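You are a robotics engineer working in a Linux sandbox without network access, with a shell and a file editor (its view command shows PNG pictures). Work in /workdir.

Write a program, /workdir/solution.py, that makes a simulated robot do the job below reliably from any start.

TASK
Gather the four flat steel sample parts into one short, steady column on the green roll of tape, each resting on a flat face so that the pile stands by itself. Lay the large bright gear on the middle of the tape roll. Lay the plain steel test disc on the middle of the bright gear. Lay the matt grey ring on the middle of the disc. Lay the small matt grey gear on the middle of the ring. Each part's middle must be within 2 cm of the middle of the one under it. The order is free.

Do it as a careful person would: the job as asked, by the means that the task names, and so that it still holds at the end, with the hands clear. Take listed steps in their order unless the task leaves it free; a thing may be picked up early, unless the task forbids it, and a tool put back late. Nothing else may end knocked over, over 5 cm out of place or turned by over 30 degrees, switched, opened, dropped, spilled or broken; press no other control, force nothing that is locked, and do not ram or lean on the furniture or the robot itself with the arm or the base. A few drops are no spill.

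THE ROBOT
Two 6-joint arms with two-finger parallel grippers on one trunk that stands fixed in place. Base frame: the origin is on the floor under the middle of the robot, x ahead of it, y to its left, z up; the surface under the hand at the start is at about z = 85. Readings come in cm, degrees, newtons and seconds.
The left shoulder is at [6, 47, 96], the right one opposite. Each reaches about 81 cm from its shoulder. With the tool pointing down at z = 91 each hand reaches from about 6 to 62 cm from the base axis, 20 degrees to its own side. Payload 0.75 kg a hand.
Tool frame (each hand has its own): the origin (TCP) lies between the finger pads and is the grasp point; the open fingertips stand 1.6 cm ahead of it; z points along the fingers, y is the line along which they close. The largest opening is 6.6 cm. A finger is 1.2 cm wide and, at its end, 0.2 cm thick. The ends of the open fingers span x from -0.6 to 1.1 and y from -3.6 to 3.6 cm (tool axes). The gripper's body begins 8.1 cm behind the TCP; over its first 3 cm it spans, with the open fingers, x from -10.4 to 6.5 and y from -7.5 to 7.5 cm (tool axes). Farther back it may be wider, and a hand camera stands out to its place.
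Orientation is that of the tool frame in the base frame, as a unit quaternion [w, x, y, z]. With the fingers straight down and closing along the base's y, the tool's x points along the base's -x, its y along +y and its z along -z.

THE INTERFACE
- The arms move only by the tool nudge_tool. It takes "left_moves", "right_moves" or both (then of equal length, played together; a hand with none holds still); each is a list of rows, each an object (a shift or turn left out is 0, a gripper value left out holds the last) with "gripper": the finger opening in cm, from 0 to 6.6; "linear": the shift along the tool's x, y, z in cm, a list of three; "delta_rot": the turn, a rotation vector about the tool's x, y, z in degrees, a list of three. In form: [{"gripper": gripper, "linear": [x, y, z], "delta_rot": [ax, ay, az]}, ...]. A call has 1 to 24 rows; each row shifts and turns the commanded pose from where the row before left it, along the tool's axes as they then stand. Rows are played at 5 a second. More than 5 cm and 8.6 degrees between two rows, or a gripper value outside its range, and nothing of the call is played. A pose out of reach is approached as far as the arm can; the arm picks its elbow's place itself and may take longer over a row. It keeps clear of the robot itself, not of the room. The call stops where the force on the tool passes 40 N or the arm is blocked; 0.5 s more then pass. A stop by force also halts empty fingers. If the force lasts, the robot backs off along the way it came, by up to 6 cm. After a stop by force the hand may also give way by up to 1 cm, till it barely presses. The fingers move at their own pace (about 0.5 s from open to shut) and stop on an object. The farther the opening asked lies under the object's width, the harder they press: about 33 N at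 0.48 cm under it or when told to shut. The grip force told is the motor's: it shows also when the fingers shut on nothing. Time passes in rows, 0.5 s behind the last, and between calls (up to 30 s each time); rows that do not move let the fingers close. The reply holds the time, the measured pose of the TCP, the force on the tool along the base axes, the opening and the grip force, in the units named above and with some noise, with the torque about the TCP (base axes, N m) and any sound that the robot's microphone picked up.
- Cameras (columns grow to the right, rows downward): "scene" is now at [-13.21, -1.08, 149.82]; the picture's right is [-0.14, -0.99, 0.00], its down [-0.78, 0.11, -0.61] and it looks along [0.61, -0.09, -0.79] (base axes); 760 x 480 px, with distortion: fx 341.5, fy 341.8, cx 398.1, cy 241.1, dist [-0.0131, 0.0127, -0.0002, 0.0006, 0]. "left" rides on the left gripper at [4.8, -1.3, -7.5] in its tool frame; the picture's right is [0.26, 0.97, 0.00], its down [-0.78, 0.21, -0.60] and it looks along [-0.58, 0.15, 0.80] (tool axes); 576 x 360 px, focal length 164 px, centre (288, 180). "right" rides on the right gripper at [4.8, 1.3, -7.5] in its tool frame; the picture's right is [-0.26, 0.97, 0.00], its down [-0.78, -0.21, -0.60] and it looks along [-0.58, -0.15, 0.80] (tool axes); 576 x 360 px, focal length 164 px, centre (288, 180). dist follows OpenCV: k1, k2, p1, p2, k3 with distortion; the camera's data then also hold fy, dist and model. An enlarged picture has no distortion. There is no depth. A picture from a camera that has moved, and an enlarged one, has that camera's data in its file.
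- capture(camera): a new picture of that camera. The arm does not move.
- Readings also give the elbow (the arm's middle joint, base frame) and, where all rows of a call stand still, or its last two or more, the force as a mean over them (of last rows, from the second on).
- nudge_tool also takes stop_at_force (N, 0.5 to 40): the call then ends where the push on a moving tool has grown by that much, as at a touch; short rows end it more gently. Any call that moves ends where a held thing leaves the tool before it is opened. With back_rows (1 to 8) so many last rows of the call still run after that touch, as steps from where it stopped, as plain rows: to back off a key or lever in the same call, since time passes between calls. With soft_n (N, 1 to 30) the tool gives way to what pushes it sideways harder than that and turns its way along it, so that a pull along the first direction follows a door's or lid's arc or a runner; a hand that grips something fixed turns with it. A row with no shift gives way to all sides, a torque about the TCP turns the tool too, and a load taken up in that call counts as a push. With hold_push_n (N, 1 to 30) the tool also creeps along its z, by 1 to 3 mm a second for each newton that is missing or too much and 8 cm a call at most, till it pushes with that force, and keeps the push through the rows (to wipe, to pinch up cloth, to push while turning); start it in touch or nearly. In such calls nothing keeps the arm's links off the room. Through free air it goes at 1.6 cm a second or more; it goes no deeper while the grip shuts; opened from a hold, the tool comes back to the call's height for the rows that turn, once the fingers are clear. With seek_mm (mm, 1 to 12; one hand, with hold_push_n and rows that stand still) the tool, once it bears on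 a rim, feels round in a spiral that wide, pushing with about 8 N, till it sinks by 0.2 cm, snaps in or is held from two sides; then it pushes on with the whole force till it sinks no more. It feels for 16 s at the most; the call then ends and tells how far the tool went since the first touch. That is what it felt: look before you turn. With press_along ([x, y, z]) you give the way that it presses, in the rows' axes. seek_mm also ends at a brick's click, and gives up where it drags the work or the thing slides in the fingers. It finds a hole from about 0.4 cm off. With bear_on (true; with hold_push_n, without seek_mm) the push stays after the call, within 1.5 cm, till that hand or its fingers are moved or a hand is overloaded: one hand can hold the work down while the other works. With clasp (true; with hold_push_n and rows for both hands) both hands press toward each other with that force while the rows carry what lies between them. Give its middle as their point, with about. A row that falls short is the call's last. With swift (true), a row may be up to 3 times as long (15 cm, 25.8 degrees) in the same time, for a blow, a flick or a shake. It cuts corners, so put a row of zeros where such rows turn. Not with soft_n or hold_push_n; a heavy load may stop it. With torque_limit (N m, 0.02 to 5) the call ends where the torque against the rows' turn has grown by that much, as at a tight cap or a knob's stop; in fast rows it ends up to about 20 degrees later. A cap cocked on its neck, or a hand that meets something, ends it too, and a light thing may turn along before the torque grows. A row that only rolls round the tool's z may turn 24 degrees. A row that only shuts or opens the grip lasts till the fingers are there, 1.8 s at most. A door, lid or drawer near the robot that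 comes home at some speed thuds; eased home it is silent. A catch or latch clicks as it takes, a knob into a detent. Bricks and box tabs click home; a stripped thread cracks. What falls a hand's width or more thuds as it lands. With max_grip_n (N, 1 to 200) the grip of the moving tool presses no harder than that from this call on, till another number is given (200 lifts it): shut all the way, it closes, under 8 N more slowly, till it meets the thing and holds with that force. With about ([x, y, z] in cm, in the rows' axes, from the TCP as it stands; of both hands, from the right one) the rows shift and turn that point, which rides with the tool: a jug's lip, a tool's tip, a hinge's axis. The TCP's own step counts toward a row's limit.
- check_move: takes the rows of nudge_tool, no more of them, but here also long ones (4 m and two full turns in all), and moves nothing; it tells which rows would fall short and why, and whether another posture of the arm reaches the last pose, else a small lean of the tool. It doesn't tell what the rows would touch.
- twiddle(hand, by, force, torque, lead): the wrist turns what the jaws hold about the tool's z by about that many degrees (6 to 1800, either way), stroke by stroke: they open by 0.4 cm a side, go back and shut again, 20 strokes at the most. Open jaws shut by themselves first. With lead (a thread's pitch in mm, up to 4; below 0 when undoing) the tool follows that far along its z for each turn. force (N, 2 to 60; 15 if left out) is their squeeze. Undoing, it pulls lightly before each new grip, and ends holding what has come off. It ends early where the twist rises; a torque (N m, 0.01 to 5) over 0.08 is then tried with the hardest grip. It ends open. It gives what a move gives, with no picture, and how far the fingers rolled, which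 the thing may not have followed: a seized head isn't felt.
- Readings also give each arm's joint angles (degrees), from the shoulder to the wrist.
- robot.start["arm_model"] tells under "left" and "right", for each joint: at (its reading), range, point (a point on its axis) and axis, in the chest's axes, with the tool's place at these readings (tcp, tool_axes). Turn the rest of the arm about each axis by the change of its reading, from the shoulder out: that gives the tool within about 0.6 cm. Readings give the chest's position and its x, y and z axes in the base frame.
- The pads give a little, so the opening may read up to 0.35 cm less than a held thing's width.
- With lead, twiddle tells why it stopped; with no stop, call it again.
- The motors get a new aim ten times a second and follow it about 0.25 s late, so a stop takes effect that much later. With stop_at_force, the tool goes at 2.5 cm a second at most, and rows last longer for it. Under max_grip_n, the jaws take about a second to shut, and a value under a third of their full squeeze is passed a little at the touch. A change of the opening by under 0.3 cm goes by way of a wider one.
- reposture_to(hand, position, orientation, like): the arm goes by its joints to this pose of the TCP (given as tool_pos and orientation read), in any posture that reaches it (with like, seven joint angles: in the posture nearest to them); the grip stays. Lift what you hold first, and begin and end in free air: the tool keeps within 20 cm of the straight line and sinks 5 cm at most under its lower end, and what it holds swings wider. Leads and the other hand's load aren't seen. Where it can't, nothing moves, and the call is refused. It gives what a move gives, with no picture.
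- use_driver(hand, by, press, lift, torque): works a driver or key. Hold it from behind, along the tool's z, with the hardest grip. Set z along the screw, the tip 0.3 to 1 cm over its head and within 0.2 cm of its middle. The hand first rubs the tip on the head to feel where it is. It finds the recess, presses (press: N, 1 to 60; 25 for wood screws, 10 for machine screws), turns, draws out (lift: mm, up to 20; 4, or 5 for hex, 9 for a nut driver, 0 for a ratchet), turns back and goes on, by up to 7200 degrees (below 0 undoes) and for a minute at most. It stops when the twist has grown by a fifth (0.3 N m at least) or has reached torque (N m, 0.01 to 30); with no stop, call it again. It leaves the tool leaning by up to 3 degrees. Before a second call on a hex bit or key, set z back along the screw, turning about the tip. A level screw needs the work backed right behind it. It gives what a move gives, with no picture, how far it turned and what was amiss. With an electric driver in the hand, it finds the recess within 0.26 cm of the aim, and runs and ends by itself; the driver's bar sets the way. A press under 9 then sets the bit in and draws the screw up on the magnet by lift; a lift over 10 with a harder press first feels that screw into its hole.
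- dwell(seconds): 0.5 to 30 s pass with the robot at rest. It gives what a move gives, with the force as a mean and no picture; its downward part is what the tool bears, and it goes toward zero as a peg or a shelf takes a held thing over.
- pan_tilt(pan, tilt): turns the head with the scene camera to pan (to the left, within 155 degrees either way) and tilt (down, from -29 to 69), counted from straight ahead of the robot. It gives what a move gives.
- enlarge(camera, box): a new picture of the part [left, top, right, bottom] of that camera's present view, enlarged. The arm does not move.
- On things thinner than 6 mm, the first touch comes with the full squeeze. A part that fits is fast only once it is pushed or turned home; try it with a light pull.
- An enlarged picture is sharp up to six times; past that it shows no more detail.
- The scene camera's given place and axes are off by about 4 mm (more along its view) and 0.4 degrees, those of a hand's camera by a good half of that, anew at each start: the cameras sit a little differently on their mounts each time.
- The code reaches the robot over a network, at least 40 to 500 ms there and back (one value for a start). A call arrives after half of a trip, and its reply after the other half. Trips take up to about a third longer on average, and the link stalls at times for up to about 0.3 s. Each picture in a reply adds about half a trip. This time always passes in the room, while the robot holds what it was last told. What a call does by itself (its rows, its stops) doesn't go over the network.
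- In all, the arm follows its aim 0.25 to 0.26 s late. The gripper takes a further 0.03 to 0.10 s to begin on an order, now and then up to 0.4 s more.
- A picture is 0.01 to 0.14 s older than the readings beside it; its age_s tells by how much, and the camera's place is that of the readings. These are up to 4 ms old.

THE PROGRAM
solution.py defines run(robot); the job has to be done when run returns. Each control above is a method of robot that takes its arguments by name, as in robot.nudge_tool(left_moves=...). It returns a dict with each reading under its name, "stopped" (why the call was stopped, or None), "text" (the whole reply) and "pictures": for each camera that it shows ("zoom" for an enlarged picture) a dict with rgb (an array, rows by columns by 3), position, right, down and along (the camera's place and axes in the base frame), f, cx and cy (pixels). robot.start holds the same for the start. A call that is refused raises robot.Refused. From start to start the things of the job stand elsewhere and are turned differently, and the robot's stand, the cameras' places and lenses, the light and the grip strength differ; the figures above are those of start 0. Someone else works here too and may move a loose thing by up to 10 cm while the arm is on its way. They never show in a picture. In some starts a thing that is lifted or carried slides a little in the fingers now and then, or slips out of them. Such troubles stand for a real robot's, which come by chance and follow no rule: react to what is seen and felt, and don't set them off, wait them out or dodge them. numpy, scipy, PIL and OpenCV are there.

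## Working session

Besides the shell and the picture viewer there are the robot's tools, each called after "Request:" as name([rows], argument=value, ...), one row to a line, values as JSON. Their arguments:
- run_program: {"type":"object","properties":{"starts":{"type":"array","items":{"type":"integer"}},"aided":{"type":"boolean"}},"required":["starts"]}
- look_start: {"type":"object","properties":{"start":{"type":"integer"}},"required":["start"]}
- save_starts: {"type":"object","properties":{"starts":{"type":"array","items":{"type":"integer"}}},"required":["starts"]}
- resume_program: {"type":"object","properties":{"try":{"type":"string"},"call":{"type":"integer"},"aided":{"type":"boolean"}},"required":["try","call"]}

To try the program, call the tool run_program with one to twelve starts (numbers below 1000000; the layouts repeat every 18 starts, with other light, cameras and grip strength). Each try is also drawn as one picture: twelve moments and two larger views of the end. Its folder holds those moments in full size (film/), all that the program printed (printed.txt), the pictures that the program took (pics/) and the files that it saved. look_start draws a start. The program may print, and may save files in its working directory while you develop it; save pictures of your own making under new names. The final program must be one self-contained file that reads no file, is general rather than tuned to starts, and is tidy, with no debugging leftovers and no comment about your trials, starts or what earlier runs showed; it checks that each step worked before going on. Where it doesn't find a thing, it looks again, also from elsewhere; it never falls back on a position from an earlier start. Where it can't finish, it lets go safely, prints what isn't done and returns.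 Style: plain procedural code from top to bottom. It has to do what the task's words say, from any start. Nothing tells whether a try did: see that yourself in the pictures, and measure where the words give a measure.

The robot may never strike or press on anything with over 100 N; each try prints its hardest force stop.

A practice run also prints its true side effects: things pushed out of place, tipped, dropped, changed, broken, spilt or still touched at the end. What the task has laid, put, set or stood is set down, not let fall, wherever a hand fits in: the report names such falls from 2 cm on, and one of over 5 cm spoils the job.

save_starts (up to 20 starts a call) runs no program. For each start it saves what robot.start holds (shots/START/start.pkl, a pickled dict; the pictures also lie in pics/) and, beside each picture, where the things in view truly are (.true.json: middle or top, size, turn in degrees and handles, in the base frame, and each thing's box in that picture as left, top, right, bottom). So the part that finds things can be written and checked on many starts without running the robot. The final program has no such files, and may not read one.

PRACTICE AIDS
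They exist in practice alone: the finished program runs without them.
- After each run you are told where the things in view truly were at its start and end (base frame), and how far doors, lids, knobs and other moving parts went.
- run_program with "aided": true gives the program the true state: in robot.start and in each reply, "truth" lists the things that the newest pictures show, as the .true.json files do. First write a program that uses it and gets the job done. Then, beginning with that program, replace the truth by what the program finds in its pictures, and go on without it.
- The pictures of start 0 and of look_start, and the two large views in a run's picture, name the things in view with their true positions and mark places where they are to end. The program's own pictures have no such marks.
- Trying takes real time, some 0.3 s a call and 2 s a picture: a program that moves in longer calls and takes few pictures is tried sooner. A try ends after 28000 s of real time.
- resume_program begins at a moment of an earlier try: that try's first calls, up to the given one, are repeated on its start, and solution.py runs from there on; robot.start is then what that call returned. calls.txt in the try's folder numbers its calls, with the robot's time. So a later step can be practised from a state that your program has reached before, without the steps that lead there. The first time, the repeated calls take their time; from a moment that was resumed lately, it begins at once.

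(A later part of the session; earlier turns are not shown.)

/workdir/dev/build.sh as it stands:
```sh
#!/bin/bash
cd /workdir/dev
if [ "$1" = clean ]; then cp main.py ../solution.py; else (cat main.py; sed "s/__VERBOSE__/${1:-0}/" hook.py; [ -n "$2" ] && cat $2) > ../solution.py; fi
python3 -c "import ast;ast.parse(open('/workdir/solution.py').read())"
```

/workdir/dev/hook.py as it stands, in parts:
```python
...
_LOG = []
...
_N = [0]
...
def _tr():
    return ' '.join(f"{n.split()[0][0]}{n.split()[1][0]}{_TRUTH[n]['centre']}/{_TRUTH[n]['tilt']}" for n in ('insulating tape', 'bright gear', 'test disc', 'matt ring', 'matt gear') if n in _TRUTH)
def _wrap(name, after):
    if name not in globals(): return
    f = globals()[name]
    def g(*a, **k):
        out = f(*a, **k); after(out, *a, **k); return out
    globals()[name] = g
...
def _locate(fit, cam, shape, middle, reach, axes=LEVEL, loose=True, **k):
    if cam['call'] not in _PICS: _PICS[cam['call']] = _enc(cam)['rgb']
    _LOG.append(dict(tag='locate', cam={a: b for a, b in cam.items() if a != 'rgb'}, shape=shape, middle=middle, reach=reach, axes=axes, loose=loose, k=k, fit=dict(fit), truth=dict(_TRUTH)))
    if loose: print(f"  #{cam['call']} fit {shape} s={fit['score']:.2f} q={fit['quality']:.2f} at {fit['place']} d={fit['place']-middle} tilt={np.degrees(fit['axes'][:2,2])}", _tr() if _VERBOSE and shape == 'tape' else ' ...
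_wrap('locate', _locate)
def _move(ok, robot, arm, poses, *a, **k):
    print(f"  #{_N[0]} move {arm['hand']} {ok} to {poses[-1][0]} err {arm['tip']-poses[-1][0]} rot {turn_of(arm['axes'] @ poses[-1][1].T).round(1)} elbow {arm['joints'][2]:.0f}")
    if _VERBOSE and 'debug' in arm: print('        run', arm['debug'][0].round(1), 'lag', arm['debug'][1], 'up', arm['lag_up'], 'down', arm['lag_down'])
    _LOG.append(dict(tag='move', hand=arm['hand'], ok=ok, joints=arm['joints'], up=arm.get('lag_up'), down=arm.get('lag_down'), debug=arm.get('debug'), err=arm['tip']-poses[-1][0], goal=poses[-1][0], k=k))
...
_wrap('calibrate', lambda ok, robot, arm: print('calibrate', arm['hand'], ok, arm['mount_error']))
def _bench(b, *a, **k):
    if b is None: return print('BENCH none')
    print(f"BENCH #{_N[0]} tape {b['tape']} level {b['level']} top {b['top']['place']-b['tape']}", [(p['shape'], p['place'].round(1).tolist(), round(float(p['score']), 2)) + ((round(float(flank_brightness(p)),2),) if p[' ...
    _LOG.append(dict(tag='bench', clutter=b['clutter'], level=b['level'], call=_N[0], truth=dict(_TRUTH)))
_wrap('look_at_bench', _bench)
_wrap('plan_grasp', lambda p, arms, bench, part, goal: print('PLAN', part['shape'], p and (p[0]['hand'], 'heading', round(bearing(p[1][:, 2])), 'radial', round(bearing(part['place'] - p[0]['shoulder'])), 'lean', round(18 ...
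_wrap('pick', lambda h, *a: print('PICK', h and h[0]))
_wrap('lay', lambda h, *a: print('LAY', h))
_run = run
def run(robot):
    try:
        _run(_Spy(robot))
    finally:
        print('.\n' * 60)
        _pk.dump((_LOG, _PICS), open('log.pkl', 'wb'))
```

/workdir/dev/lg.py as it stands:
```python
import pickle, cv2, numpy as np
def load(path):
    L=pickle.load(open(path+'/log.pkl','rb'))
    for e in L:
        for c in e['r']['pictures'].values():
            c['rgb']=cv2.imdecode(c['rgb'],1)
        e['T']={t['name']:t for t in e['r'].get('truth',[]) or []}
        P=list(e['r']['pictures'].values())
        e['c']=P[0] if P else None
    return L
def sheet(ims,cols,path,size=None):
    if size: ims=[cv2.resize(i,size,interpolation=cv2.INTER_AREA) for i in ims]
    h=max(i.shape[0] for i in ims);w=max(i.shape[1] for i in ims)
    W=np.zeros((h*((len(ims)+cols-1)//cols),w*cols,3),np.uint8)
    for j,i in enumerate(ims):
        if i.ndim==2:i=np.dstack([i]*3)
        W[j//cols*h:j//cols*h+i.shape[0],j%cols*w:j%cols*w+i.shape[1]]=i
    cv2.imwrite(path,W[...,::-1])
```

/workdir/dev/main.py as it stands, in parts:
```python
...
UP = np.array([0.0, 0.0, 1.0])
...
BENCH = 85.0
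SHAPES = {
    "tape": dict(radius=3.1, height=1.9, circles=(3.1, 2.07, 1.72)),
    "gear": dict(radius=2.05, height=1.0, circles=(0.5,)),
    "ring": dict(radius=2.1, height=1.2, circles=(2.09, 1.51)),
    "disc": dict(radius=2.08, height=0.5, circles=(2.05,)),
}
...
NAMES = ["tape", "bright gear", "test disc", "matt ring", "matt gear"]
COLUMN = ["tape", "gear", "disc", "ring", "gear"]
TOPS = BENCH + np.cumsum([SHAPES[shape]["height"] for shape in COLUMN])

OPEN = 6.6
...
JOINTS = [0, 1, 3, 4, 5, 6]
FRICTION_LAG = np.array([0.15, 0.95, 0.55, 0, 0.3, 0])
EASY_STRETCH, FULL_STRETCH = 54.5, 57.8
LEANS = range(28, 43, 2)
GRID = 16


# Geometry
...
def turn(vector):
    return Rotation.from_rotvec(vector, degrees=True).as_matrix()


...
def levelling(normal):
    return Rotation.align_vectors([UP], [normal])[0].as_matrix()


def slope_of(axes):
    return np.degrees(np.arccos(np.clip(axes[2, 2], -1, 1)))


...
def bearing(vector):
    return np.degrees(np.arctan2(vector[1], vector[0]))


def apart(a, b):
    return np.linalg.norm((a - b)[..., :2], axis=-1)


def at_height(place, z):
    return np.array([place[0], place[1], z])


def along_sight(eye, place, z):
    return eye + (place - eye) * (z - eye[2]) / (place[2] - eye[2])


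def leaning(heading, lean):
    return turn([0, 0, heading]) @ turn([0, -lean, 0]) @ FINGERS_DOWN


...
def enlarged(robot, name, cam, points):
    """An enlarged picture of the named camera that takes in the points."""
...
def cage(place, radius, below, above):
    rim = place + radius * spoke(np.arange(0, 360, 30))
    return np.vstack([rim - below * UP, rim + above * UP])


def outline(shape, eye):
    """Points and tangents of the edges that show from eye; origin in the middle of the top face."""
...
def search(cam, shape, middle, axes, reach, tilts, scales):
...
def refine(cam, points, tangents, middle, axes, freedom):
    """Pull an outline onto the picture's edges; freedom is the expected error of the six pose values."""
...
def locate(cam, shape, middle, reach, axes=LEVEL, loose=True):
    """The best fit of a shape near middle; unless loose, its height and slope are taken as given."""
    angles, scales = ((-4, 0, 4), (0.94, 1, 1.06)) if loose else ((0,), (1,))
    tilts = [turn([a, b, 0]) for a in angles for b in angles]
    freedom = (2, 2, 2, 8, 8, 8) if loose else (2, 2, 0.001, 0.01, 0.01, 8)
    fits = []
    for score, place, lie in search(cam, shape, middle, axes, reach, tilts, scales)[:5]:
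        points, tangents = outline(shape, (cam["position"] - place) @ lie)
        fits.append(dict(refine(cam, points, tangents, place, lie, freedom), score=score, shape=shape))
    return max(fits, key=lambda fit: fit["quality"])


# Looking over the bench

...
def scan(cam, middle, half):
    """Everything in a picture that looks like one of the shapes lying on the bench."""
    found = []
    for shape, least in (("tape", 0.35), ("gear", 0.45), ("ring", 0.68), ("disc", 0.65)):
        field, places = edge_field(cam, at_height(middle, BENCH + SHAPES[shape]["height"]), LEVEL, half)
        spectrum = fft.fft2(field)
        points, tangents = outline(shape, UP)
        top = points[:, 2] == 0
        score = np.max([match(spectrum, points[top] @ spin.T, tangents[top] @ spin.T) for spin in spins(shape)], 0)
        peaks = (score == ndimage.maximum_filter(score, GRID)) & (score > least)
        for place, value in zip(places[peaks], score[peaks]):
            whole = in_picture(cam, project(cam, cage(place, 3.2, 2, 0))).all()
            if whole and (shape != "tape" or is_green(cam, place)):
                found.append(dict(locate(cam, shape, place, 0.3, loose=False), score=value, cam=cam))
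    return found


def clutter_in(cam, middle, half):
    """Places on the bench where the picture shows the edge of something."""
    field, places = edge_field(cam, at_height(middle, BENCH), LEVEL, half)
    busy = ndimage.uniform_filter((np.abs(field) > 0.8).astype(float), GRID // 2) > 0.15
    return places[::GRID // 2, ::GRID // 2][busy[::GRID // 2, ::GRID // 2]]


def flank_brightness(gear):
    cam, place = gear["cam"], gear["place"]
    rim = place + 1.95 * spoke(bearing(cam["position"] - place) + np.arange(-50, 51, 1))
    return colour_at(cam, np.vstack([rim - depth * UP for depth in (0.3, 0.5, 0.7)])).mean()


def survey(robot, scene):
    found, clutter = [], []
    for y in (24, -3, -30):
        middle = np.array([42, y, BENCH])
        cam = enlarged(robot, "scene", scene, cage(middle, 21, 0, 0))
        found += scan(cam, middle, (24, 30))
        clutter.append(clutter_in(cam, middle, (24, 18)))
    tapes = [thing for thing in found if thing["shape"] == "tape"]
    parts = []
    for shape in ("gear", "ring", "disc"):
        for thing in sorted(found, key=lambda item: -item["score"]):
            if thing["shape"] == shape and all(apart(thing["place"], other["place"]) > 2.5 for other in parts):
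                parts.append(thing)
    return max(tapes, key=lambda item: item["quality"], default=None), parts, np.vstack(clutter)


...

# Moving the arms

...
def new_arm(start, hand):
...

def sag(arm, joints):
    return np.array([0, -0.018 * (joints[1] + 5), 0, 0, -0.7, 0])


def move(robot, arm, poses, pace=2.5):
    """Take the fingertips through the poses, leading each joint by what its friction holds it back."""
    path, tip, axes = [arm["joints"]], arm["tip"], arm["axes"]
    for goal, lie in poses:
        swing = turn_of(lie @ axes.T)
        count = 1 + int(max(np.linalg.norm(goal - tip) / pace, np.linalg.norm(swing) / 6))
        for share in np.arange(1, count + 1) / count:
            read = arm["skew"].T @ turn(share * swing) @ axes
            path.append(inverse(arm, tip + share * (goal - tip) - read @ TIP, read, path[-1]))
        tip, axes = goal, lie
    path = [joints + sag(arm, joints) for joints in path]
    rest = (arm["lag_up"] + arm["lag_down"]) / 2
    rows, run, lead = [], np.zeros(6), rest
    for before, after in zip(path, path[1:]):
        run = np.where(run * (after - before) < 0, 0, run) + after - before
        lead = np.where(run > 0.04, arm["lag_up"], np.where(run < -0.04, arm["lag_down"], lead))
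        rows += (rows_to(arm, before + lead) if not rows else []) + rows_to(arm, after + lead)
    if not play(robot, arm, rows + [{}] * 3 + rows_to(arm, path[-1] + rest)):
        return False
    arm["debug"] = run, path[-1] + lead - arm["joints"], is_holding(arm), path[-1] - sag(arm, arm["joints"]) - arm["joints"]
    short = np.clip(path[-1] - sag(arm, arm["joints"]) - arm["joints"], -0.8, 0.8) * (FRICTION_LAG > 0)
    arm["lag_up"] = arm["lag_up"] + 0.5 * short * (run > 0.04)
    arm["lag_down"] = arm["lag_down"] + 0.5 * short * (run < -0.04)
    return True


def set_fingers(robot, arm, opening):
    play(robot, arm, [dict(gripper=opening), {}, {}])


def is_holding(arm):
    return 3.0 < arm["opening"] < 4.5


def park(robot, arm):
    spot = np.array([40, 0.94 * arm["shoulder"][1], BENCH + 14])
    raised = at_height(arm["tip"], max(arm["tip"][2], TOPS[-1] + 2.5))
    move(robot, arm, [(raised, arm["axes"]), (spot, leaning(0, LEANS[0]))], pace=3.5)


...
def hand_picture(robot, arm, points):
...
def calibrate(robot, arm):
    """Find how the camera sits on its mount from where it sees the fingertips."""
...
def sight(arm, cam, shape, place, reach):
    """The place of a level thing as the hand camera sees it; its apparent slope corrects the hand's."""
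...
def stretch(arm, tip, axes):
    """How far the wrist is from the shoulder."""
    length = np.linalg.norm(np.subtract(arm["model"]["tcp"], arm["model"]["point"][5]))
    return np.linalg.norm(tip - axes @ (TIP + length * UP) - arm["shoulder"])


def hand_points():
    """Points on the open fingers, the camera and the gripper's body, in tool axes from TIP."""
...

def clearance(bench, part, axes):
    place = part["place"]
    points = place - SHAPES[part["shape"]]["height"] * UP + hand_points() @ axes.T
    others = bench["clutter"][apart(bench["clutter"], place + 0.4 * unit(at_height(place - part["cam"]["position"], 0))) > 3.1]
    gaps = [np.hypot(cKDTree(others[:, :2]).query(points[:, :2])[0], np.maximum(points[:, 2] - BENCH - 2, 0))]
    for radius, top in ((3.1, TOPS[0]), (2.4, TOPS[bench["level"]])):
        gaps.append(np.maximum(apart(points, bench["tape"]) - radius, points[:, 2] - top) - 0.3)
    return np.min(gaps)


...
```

View /workdir/pics/a.png

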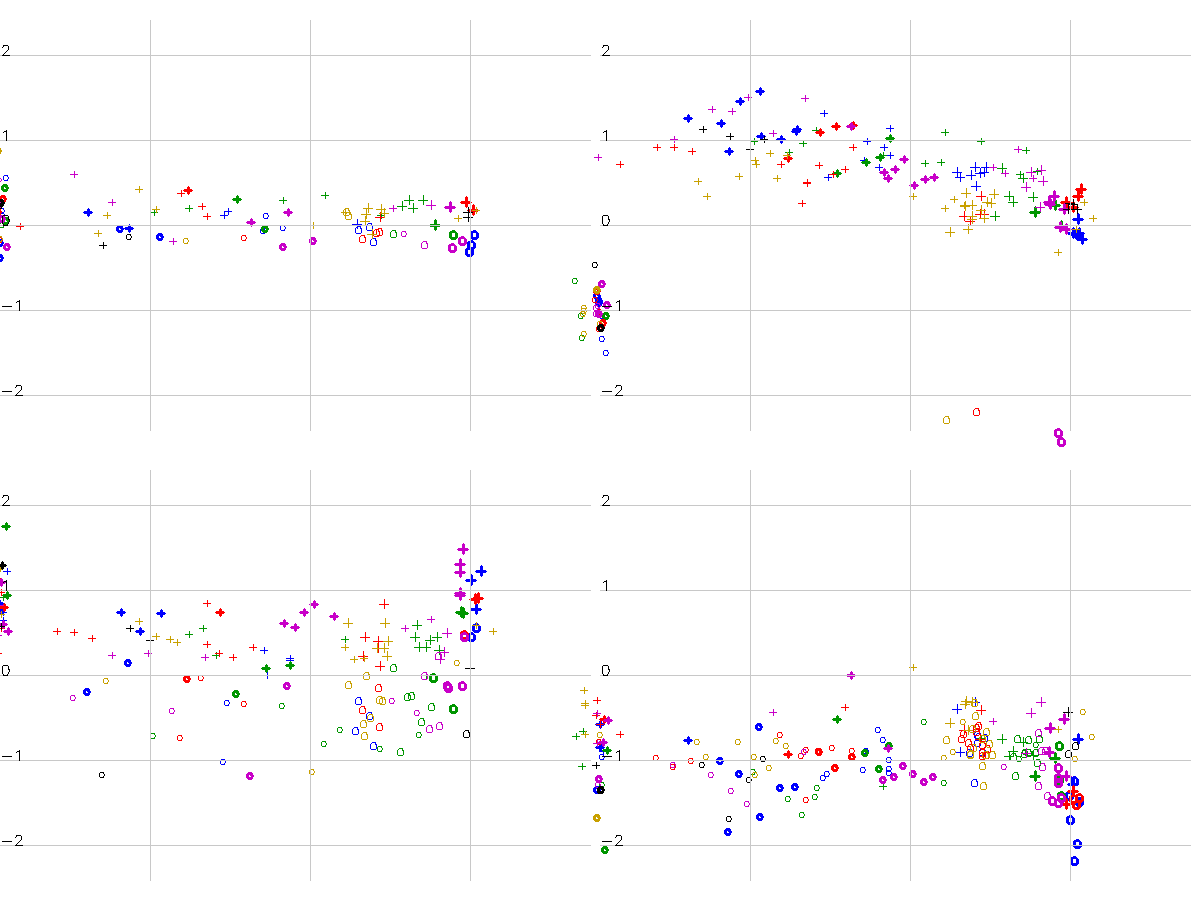

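```bash
cd /workdir/dev; cat > t8.py <<'E'
import pickle, numpy as np, glob, sys, cv2
from lg import sheet
ims=[]
for r in sorted(glob.glob(f'../runs/{sys.argv[1]}_*'))[:6]:
    L,P=pickle.load(open(r+'/log.pkl','rb'))
    e=[e for e in L if e['tag']=='bench'][0]
    W=np.full((280,500,3),255,np.uint8)
    for p in e['clutter']: cv2.circle(W,(int(240-p[1]*5),int(350-p[0]*5)),1,(0,0,0),-1)
    for x in (20,30,40,50,60): cv2.putText(W,str(x),(0,355-x*5),0,0.4,(255,0,0))
    ims.append(W)
sheet(ims,2,'../pics/a.png')
E
python3 t8.py 005
```

```text
(no output)
```

View /workdir/pics/a.png

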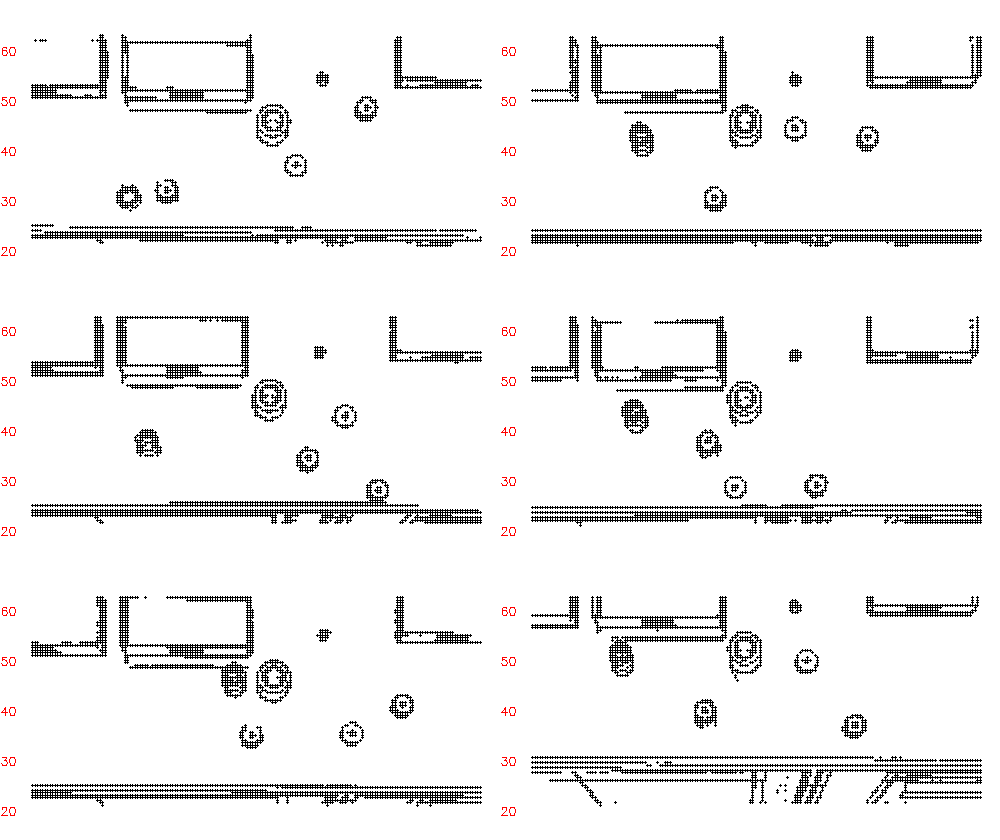

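```bash
cd /workdir/dev; python3 - <<'E'
s=open('main.py').read()
def between(a,b,new):
    global s
    i=s.index(a); j=s.index(b,i) if b else len(s)
    s=s[:i]+new+s[j:]
s=s.replace('''TOPS = BENCH + np.cumsum([SHAPES[shape]["height"] for shape in COLUMN])
''','''HEIGHTS = np.array([SHAPES[shape]["height"] for shape in COLUMN])
OFF_CENTRE = 0.8
''')
s=s.replace("np.array([0.15, 0.95, 0.55, 0, 0.3, 0])","np.array([0.15, 1.15, 0.45, 0, 0.15, 0])")
s=s.replace("EASY_STRETCH, FULL_STRETCH = 54.5, 57.8","LEAST_STRETCH, EASY_STRETCH, FULL_STRETCH = 15.0, 54.5, 57.8")
between('    fits = []\n    for score, place, lie in search','# Looking over','''    guesses = search(cam, shape, middle, axes, reach, tilts, scales)[:5]
    fits = [refine(cam, *outline(shape, (cam["position"] - place) @ lie), place, lie, freedom) for _, place, lie in guesses]
    return dict(max(fits, key=lambda fit: fit["quality"]), score=guesses[0][0], shape=shape, cam=cam)


''')
s=s.replace("found.append(dict(locate(cam, shape, place, 0.3, loose=False), score=value, cam=cam))","found.append(dict(locate(cam, shape, place, 0.3, loose=False), score=value))")
between('def survey(','# Moving the arms','''def front_edge(clutter):
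    """The x of the bench's front edge: the farthest line that runs right across."""
    width = np.ptp(clutter[:, 1])
    lines = [x for x in np.arange(15, 45, 0.5)
             if len(set(clutter[abs(clutter[:, 0] - x) < 0.75, 1].round())) > 0.8 * width]
    return max(lines, default=clutter[:, 0].min())


def distinct_parts(found):
    parts = []
    for shape in ("gear", "ring", "disc"):
        for thing in sorted(found, key=lambda item: -item["score"]):
            if thing["shape"] == shape and all(apart(thing["place"], other["place"]) > 2.5 for other in parts):
                parts.append(thing)
    return parts


def number_parts(parts, memory):
    """The parts by their number in the column. The two gears differ in how bright their flanks are."""
    shines = [flank_brightness(part) for part in parts if part["shape"] == "gear"]
    if len(shines) > 1:
        memory["shine"] = np.mean(shines[:2])
    numbered = {}
    for part in parts:
        if part["shape"] != "gear":
            numbered.setdefault(COLUMN.index(part["shape"]), part)
        elif "shine" in memory:
            numbered.setdefault(1 if flank_brightness(part) > memory["shine"] else 4, part)
    return numbered


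def in_line(part, place, within):
    return apart(along_sight(part["cam"]["position"], part["place"], place[2]), place) < within


def read_pile(tape, numbers):
    """Which of these parts lie on the tape, and the fit of the uppermost thing."""
    options = [(tape["score"] + tape["quality"] - 1.3, [], tape)]
    for count in range(1, len(numbers) + 1):
        pile = numbers[:count]
        top = locate(tape["cam"], COLUMN[pile[-1]], tape["place"] + HEIGHTS[pile].sum() * UP, 3, loose=False)
        options.append((top["score"] + top["quality"] - 1.0, pile, top))
    return max(options, key=lambda option: option[0])


def look_at_bench(robot, memory, view):
    """What stands where: the tape, the parts on it, the loose parts and whatever else is in the way."""
    robot.pan_tilt(pan=view[0], tilt=view[1])
    scene = robot.capture(camera="scene")["pictures"]["scene"]
    found, clutter = [], []
    for y in (24, -3, -30):
        middle = np.array([42, y, BENCH])
        cam = enlarged(robot, "scene", scene, cage(middle, view[2], 0, 0))
        found += scan(cam, middle, (view[2] + 3, 30))
        clutter.append(clutter_in(cam, middle, (24, 18)))
    tapes = [thing for thing in found if thing["shape"] == "tape"]
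    if not tapes:
        return None
    place = max(tapes, key=lambda item: item["quality"])["place"]
    tape = locate(enlarged(robot, "scene", scene, cage(place, 6, 2, 4)), "tape", place, 1, loose=False)
    parts = [part for part in distinct_parts(found) if not in_line(part, tape["place"], 3.5)]
    away = number_parts([part for part in parts if not in_line(part, tape["place"] + 2.5 * UP, 4)], memory)
    margin, pile, top = read_pile(tape, sorted(memory["carried"] - set(away)))
    loose = number_parts([part for part in parts if not in_line(part, top["place"], 1.5)], memory)
    clutter = np.vstack(clutter)
    edge = front_edge(clutter)
    return dict(tape=tape["place"], pile=pile, top=top, margin=margin, loose=loose, edge=edge,
                clutter=clutter[clutter[:, 0] > edge + 1])


''')
between('def sag(','def move(','''def sag(joints):
    """What must be added to the joint angles to make up for the arm's weight."""
    return np.array([0, -0.1 - 0.02 * joints[1], 0.1, 0, -0.95, 0])


''')
s=s.replace("sag(arm, ","sag(")
s=s.replace("max(arm[\"tip\"][2], TOPS[-1] + 2.5)","max(arm[\"tip\"][2], BENCH + HEIGHTS.sum() + 2.5)")
between('def clearance(',None,'''def clearance(bench, foot, axes):
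    """How much room the open hand has round a part that stands at foot."""
    points = foot + hand_points() @ axes.T
    others = bench["clutter"][apart(bench["clutter"], foot) > 3.8]
    gaps = [np.hypot(cKDTree(others[:, :2]).query(points[:, :2])[0], np.maximum(points[:, 2] - BENCH - 2, 0))]
    if foot[2] < bench["tape"][2] - 0.1:
        for radius, top in ((3.1, bench["tape"]), (2.4, bench["top"]["place"])):
            gaps.append(np.maximum(apart(points, top) - radius, points[:, 2] - top[2]) - 0.3)
    return np.min(gaps)


def facing(arm, place, lean, swing=0):
    return leaning(bearing(place - arm["shoulder"]) + swing, lean)


def goal_stretch(arm, goal, lean):
    return stretch(arm, goal + 3 * UP, facing(arm, goal, lean))


def plan_grasp(arms, bench, part, goal):
    """The arm and hand axes that reach both the part and the goal with most room for the fingers."""
    place = part["place"]
    plans = []
    for arm, lean, swing in itertools.product(arms, LEANS, range(-60, 61, 10)):
        axes = facing(arm, place, lean, swing)
        longest = max(stretch(arm, place + 5 * UP, axes), goal_stretch(arm, goal, lean))
        if stretch(arm, place, axes) > LEAST_STRETCH and longest < FULL_STRETCH:
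            room = min(clearance(bench, place - SHAPES[part["shape"]]["height"] * UP, axes), 1.2)
            cost = 0.3 * max(longest - EASY_STRETCH, 0) + 0.01 * longest + 0.04 * lean + 0.012 * abs(swing) - 1.5 * room
            plans.append((cost, arm, axes))
    return min(plans, key=lambda plan: plan[0])[1:] if plans else None


def free_spot(arms, arm, bench):
    """A clear spot on the bench, well away from the tape, from which some arm can reach the pile."""
    lean, goal = 180 - slope_of(arm["axes"]), bench["top"]["place"]
    builders = [other for other in arms if goal_stretch(other, goal, LEANS[-1]) < FULL_STRETCH]
    options = []
    for x, y in itertools.product(bench["edge"] + np.arange(5, 21, 2), range(-36, 37, 2)):
        spot = np.array([x, y, BENCH])
        if 25 < goal_stretch(arm, spot + 3 * UP, lean) < EASY_STRETCH:
            beyond = min((goal_stretch(other, spot + 3 * UP, LEANS[-2]) for other in builders), default=0)
            cost = 4 * max(7 - apart(bench["clutter"], spot).min(), 0) + 2 * max(beyond - EASY_STRETCH, 0)
            options.append((cost + max(18 - apart(spot, goal), 0) + 0.05 * apart(spot, arm["tip"]), spot))
    return min(options, key=lambda option: option[0])[1]


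# Picking and laying

def pick(robot, arm, part, axes):
    """Close the fingers on a part; returns what is known of it in the hand, or None."""
    shape, place = part["shape"], part["place"]
    height = SHAPES[shape]["height"]
    depth = min(0.75, height if place[2] - height < BENCH + 1 else 0.65 * height)
    hover = at_height(place, max(place[2] + 5, BENCH + 6.6))
    if not move(robot, arm, [(hover, axes)], pace=3.5):
        return None
    for above, reach in ((2.0, 3.0), (0.5, 1.5), (-depth, 1.0)):
        cam = hand_picture(robot, arm, cage(place, 2.3 + reach, height, 0))
        place = sight(arm, cam, shape, place, reach)
        if place is None or not move(robot, arm, [(place + above * UP, axes)], pace=1):
            return None
    for _ in range(3):
        cam = hand_picture(robot, arm, cage(place, 3.3, height, 0))
        place = sight(arm, cam, shape, place, 1.0)
        if place is None:
            return None
        if abs(place[2] - depth - arm["tip"][2]) < 0.12 and apart(place, arm["tip"]) < 0.22:
            break
        move(robot, arm, [(place - depth * UP, axes)], pace=0.5)
    set_fingers(robot, arm, 0)
    if not is_holding(arm):
        return None
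    return dict(shape=shape, height=height, offset=(place - arm["tip"]) @ arm["axes"] * (1, 0, 1), axes=arm["axes"].T,
                height_error=place[2] - part["place"][2])


def held_place(arm, held):
    return arm["tip"] + arm["axes"] @ held["offset"]


def carry(robot, arm, held, foot, above):
    """Lift the held part and bring it over the place where it is to stand."""
    axes = turn([0, 0, bearing(foot - arm["shoulder"]) - bearing(arm["axes"][:, 2])]) @ arm["axes"]
    over = foot + (held["height"] + held["height_error"] + above) * UP - axes @ held["offset"]
    level = max(over[2], arm["tip"][2] + 1.5)
    poses = [(at_height(arm["tip"], level), arm["axes"]), (at_height(over, level), axes), (over, axes)]
    return move(robot, arm, poses, pace=1.8) and is_holding(arm)


def lay(robot, arm, held, bench):
    """Lower the held part onto the pile by sight; True once it sits there."""
    shape, height, top = held["shape"], held["height"], bench["top"]["place"]
    tape = bench["tape"] + held["height_error"] * UP
    seat = (top - bench["tape"]) * (0.5, 0.5, 1) + height * UP
    if not carry(robot, arm, held, top, 2.5):
        return False
    axes, reach, above = arm["axes"], 3.0, 2.5
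    for _ in range(10):
        place = held_place(arm, held)
        cam = hand_picture(robot, arm, np.vstack([cage(tape, 3.1 + reach / 2, 1.9, 0), cage(place, 2.6, height, 0.3)]))
        fit = locate(cam, shape, place, 1.0, arm["axes"] @ held["axes"])
        if fit["quality"] > 0.4:
            held.update(offset=(fit["place"] - arm["tip"]) @ arm["axes"], axes=arm["axes"].T @ fit["axes"])
        tape = sight(arm, cam, "tape", tape, reach)
        if tape is None:
            return False
        place, reach = held_place(arm, held), 1.2
        gap, centred = place[2] - tape[2] - seat[2], apart(place, tape + seat) < 0.5
        if centred and gap < (0.5 if above < 0 else 0.15):
            return True
        above = max(0.55 * gap - 0.45, -0.15) if centred else max(0.7 * gap, 0.8)
        axes = levelling(axes @ held["axes"][:, 2]) @ axes
        if not move(robot, arm, [(tape + seat + above * UP - axes @ held["offset"], axes)], pace=0.5) or not is_holding(arm):
            return False
    return False


def set_aside(robot, arm, held, spot):
    """Lower the held part onto a free spot of the bench."""
    if carry(robot, arm, held, spot, 3.0):
        for above in (1.0, -0.25):
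            drop = held_place(arm, held)[2] - held["height"] - held["height_error"] - spot[2] - above
            move(robot, arm, [(arm["tip"] - drop * UP, arm["axes"])], pace=0.5)


def next_job(bench):
    """The number of the part to take next, that part if it is in sight, and what it is to be laid on."""
    pile, top = bench["pile"], bench["top"]
    if pile and pile[-1] != len(pile):
        return pile[-1], top, None
    if apart(top["place"], bench["tape"]) > OFF_CENTRE:
        return pile[-1], top, at_height(bench["tape"], top["place"][2] - HEIGHTS[pile[-1]])
    return len(pile) + 1, bench["loose"].get(len(pile) + 1), top["place"]


def run(robot):
    arms = [new_arm(robot.start, hand) for hand in ("left", "right")]
    for arm in arms:
        park(robot, arm)
        calibrate(robot, arm)
    memory = dict(carried=set())
    number, misses = 1, 0
    for _ in range(12):
        bench = look_at_bench(robot, memory, VIEWS[misses % len(VIEWS)])
        number, part, goal = next_job(bench) if bench else (number, None, None)
        if number == len(COLUMN):
            print("The column stands on the tape.")
            return
        plan = part and goal is not None and plan_grasp(arms, bench, part, goal)
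        if part and not plan:
            goal, plan = None, plan_grasp(arms, bench, part, part["place"])
        if not plan or bench["margin"] < 0:
            misses += 1
            if misses == len(VIEWS):
                break
            continue
        misses = 0
        arm, axes = plan
        held = pick(robot, arm, part, axes)
        if held:
            memory["carried"].add(number)
            laid = goal is not None and lay(robot, arm, held, bench["tape"], goal)
            if not laid and is_holding(arm):
                set_aside(robot, arm, held, free_spot(arms, arm, bench))
        set_fingers(robot, arm, OPEN)
        park(robot, arm)
    print("Not done:", NAMES[number:])
''')
s=s.replace('''def lay(robot, arm, held, bench):''','def lay(robot, arm, held, tape, top):')
s=s.replace('''    shape, height, top = held["shape"], held["height"], bench["top"]["place"]
    tape = bench["tape"] + held["height_error"] * UP
    seat = (top - bench["tape"]) * (0.5, 0.5, 1) + height * UP
''','''    shape, height = held["shape"], held["height"]
    seat = (top - tape) * (0.5, 0.5, 1) + height * UP
    tape = tape + held["height_error"] * UP
''')
s=s.replace("GRID = 16\n","GRID = 16\nVIEWS = [(0, 50, 21), (-15, 45, 26), (15, 55, 24)]\n")
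open('main.py','w').write(s)
h=open('hook.py').read()
i=h.index("def _bench"); j=h.index("_run = run")
h=h[:i]+'''def _bench(b, *a, **k):
    if b is None: return print('BENCH none', _tr())
    print(f"BENCH #{_N[0]} tape {b['tape']} pile {b['pile']} m={b['margin']:.2f} top {b['top']['place']-b['tape']} edge {b['edge']}", [(n, p['place'].round(1).tolist()[:2], round(float(p['score']), 2)) + ((round(float(flank_brightness(p))),) if p['shape'] == 'gear' else ()) for n, p in b['loose'].items()], '\\n      TRUE', _tr())
    _LOG.append(dict(tag='bench', clutter=b['clutter'], pile=b['pile'], margin=b['margin'], call=_N[0], truth=dict(_TRUTH)))
_wrap('look_at_bench', _bench)
_wrap('plan_grasp', lambda p, arms, bench, part, goal: print('PLAN', part['shape'], p and (p[0]['hand'], 'swing', round(bearing(p[1][:, 2]) - bearing(part['place'] - p[0]['shoulder'])), 'lean', round(180 - slope_of(p[1])), 'room', round(float(clearance(bench, part['place'] - SHAPES[part['shape']]['height'] * UP, p[1])), 2))))
_wrap('pick', lambda h, *a: print('PICK', h and (h['offset'], round(float(h['height_error']), 2))))
_wrap('lay', lambda h, *a: print('LAY', h))
_wrap('set_aside', lambda h, *a: print('ASIDE', a[-1]))
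'''+h[j:]
h=h.replace("print('.\\n' * 60)","print('-' * 2100)")
h=h.replace("""elbow {arm['joints'][2]:.0f}")""","""elbow {arm['joints'][2]:.0f} w={arm['opening']}")""")
h=h.replace("_tr() if _VERBOSE and shape == 'tape' else ''","_tr() if shape == 'tape' else ''")
open('hook.py','w').write(h)
E
./build.sh 0
cat > ev.sh <<'E'
#!/bin/bash
# brief events of runs with prefix $1
cd /workdir/runs; for r in $1_*; do echo "$r: $(grep -E "^(PLAN|PICK|LAY|ASIDE|BENCH|The col|Not done|Trace|calibrate .* False|SEARCH)| move .* False|out of reach" $r/printed.txt | sed -E "s/BENCH.*pile (\[[^]]*\]) (m=[-0-9.]*).*/\n   \1 \2/; s/PICK \(array.*/pick/; s/['(),]//g; s/PLAN //; s/LAY True/laid/" | cut -c1-100 | tr '\n' ' ' | sed 's/    \[/| [/g')"; done
E
chmod +x ev.sh
```

```text
(no output)
```

Request:
run_program(starts=[7,8,9,10,11,12,13,14,15,16,17], aided=true)

```text
start 7: the program ran to its end; ended at 205 s after 139 calls; force stops 0; side effects: none; picture: runs/006_start7/film.png
truly, at the start (base frame, cm): bright gear middle [36.0, -22.8, 85.5], turned -168.0 degrees; insulating tape middle [50.0, -1.0, 85.9], turned -90.0 degrees; test disc middle [49.0, -13.3, 85.2], turned -61.0 degrees; matt ring middle [49.6, 23.5, 85.6], turned -90.0 degrees; matt gear middle [38.7, 6.9, 85.5], turned -176.0 degrees; finished parts tray middle [61.3, 16.0, 86.1], turned -90.0 degrees; nut middle [60.0, -11.0, 85.4], turned -90.0 degrees
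truly, at the end (base frame, cm): bright gear middle [49.9, -1.0, 87.4], turned -155.0 degrees; insulating tape middle [50.0, -1.0, 85.9], turned -90.0 degrees; test disc middle [50.5, -1.3, 88.1], turned -54.0 degrees; matt ring middle [49.9, -1.0, 89.0], turned -111.0 degrees; matt gear middle [50.1, -1.0, 90.1], turned 161.0 degrees; raw parts tray middle [61.5, 45.0, 86.1], turned -90.0 degrees; test disc tray middle [63.5, -36.0, 85.9], turned -90.0 degrees; reject tray middle [63.0, -60.0, 86.5], turned -90.0 degrees; nail brush middle [60.0, 67.0, 86.7], turned -10.0 degrees; finished parts tray middle [61.3, 16.0, 86.1], turned -90.0 degrees; nut middle [60.0, -11.0, 85.4], turned -90.0 degrees; top tool cabinet drawer middle [46.3, -68.0, 63.8], slid to 0.0 (shut 0.0, open 37.5); zero count button middle [83.3, -43.5, 92.5], slid to -0.0 (shut 0.0, open 0.4); cell lamp switch middle [83.2, -50.5, 92.7], turned to 90.0 degrees (shut 0.0, open 90.0); stop button middle [83.3, -36.5, 92.5], slid to -0.0 (shut 0.0, open 0.4)
truly, parts that move: top tool cabinet drawer slides from 0 (shut) to 375 (open) mm: 0 at the start, 0 to 0 on the way, 0 at the end; cell lamp switch turns from 0 (shut) to 90 (open) degrees: 90 at the start, 90 to 90 on the way, 90 at the end; stop button slides from 0 (shut) to 4 (open) mm: -0 at the start, -0 to -0 on the way, -0 at the end; zero count button slides from 0 (shut) to 4 (open) mm: -0 at the start, -0 to -0 on the way, -0 at the end; start button slides from 0 (shut) to 4 (open) mm: -0 at the start, -0 to -0 on the way, -0 at the end; main switch turns from 0 (shut) to 90 (open) degrees: 90 at the start, 90 to 90 on the way, 90 at the end
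=6.6 g=0.1 F=[1.9, 1.8, -3.3] []
  #133 move right True to [ 40.   -44.18  99.  ] err [-0.36  0.07 -0.4 ] rot [ 1.3  0.4 -0.1] elbow 125 w=6.6
BENCH #139 tape [50.43 -0.96 86.9 ] pile [1, 2, 3, 4] m=0.54 top [ 0.06 -0.01  3.7 ] edge 31.0 [] 
      TRUE it[50.0, -1.0, 85.9]/0 bg[49.9, -1.0, 87.4]/0 td[50.5, -1.3, 88.1]/0 mr[49.9, -1.0, 89.0]/0 mg[50.1, -1.0, 90.1]/0
The column stands on the tape.
---------------------------------------------------------------------------------------------------------------------------------------------------------------------------------------------------------------------------------------------------------------------------------------------------------------------------------------------------------------------------------------------------------------------------------------------------------------------------------------------------------------------------------------------------------------------------------------------------------------------------------------------------------------------------------------------------------------------------------------------------------------------------------------------------------------------------------------------------------------------------------------------------------------------------------------------------------------------------------------------------------------------------------------------------------------------------------------------------------------------------------------------------------------------------------------------------------------------------------------------------------------------------------------------------------------------------------------------------------------------------------------------------------------------------------------------------------------------------------------------------------------------------------------------------------------------------------------------------------------------------------------------------------------------------------------------------------------------------------------------------------------------------------------------------------------------------------------------------------------------------------------------------------------------------------------------------------------------------------------------------------------------------------------------------------------------------------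---------------------------------------------------------------------------------------------------

start 8: the program ran to its end; ended at 277 s after 168 calls; force stops 0; side effects: none; picture: runs/006_start8/film.png
truly, at the start (base frame, cm): bright gear middle [36.8, -30.2, 85.5], turned 179.0 degrees; insulating tape middle [45.0, -1.0, 85.9], turned -90.0 degrees; test disc middle [34.7, -2.7, 85.2], turned 3.0 degrees; matt ring middle [28.9, 6.0, 85.6], turned -93.0 degrees; matt gear middle [31.5, 16.1, 85.5], turned -179.0 degrees; nut middle [55.0, -11.0, 85.4], turned -90.0 degrees; finished parts tray middle [56.3, 16.0, 86.1], turned -90.0 degrees; test disc tray middle [58.5, -36.0, 85.9], turned -90.0 degrees; raw parts tray middle [56.5, 45.0, 86.1], turned -90.0 degrees
truly, at the end (base frame, cm): bright gear middle [45.2, -1.0, 87.4], turned -156.0 degrees; insulating tape middle [45.0, -1.0, 85.9], turned -90.0 degrees; test disc middle [45.3, -1.0, 88.1], turned -3.0 degrees; matt ring middle [45.0, -1.0, 89.0], turned -107.0 degrees; matt gear middle [44.8, -1.1, 90.1], turned 178.0 degrees; raw parts tray middle [56.5, 45.0, 86.1], turned -90.0 degrees; test disc tray middle [58.5, -36.0, 85.9], turned -90.0 degrees; reject tray middle [58.0, -60.0, 86.5], turned -90.0 degrees; nail brush middle [55.0, 67.0, 86.7], turned -10.0 degrees; finished parts tray middle [56.3, 16.0, 86.1], turned -90.0 degrees; rubber stamp middle [58.0, -75.0, 88.9], turned -82.0 degrees; nut middle [55.0, -11.0, 85.4], turned -90.0 degrees; zero count button middle [78.3, -43.5, 92.5], slid to -0.0 (shut 0.0, open 0.4); cell lamp switch middle [78.2, -50.5, 92.7], turned to 90.0 degrees (shut 0.0, open 90.0); stop button middle [78.3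, -36.5, 92.5], slid to -0.0 (shut 0.0, open 0.4); reset button middle [78.3, -57.5, 92.5], slid to -0.0 (shut 0.0, open 0.4)
truly, parts that move: pressure knob turns from 0 (shut) to 320 (open) degrees: 240 at the start, 240 to 240 on the way, 240 at the end; zero count button slides from 0 (shut) to 4 (open) mm: -0 at the start, -0 to -0 on the way, -0 at the end; cell lamp switch turns from 0 (shut) to 90 (open) degrees: 90 at the start, 90 to 90 on the way, 90 at the end; stop button slides from 0 (shut) to 4 (open) mm: -0 at the start, -0 to -0 on the way, -0 at the end; reset button slides from 0 (shut) to 4 (open) mm: -0 at the start, -0 to -0 on the way, -0 at the end; start button slides from 0 (shut) to 4 (open) mm: -0 at the start, -0 to -0 on the way, -0 at the end; top tool cabinet drawer slides from 0 (shut) to 375 (open) mm: 0 at the start, 0 to 0 on the way, 0 at the end
ft w=6.59 g=0.1 F=[1.6, -1.5, -1.1] []
  #162 move left True to [40.   44.18 99.  ] err [0.77 0.08 0.47] rot [-0.4 -0.8 -0.5] elbow 124 w=6.59
BENCH #168 tape [45.11 -0.92 86.9 ] pile [1, 2, 3, 4] m=0.52 top [-0.25 -0.06  3.7 ] edge 25.5 [] 
      TRUE it[45.0, -1.0, 85.9]/0 bg[45.2, -1.0, 87.4]/0 td[45.3, -1.0, 88.1]/0 mr[45.0, -1.0, 89.0]/0 mg[44.8, -1.1, 90.1]/0
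The column stands on the tape.
------------------------------------------------------------------------------------------------------------------------------------------------------------------------------------------------------------------------------------------------------------------------------------------------------------------------------------------------------------------------------------------------------------------------------------------------------------------------------------------------------------------------------------------------------------------------------------------------------------------------------------------------------------------------------------------------------------------------------------------------------------------------------------------------------------------------------------------------------------------------------------------------------------------------------------------------------------------------------------------------------------------------------------------------------------------------------------------------------------------------------------------------------------------------------------------------------------------------------------------------------------------------------------------------------------------------------------------------------------------------------------------------------------------------------------------------------------------------------------------------------------------------------------------------------------------------------------------------------------------------------------------------------------------------------------------------------------------------------------------------------------------------------------------------------------------------------------------------------------------------------------------------------------------------------------------------------------------------------------------------------------------------------------------------------------------------------------------------------------------------------------------------------------------------------------

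start 9: the program ran to its end; ended at 242 s after 160 calls; force stops 0; side effects: none; picture: runs/006_start9/film.png
truly, at the start (base frame, cm): bright gear middle [43.7, -26.9, 85.5], turned -10.0 degrees; insulating tape middle [50.0, -1.0, 85.9], turned -90.0 degrees; test disc middle [33.1, 0.3, 85.2], turned 89.0 degrees; matt ring middle [37.9, 14.9, 85.6], turned -180.0 degrees; matt gear middle [40.2, 4.1, 85.5], turned 138.0 degrees; nut middle [60.0, -11.0, 85.4], turned -90.0 degrees; finished parts tray middle [61.3, 16.0, 86.1], turned -90.0 degrees; test disc tray middle [63.5, -36.0, 85.9], turned -90.0 degrees
truly, at the end (base frame, cm): bright gear middle [50.1, -1.1, 87.4], turned 11.0 degrees; insulating tape middle [50.0, -1.0, 85.9], turned -90.0 degrees; test disc middle [50.0, -1.0, 88.1], turned 74.0 degrees; matt ring middle [49.9, -1.0, 89.0], turned 178.0 degrees; matt gear middle [50.1, -1.1, 90.1], turned 128.0 degrees; raw parts tray middle [61.5, 45.0, 86.1], turned -90.0 degrees; test disc tray middle [63.5, -36.0, 85.9], turned -90.0 degrees; reject tray middle [63.0, -60.0, 86.5], turned -90.0 degrees; nail brush middle [60.0, 67.0, 86.7], turned -10.0 degrees; finished parts tray middle [61.3, 16.0, 86.1], turned -90.0 degrees; nut middle [60.0, -11.0, 85.4], turned -90.0 degrees; zero count button middle [83.4, -43.5, 92.5], slid to -0.0 (shut 0.0, open 0.4); top tool cabinet drawer middle [46.3, -68.0, 63.8], slid to 0.0 (shut 0.0, open 37.5); cell lamp switch middle [83.2, -50.5, 92.7], turned to 90.0 degrees (shut 0.0, open 90.0); stop button middle [83.4, -36.5, 92.5], slid to -0.0 (shut 0.0, open 0.4)
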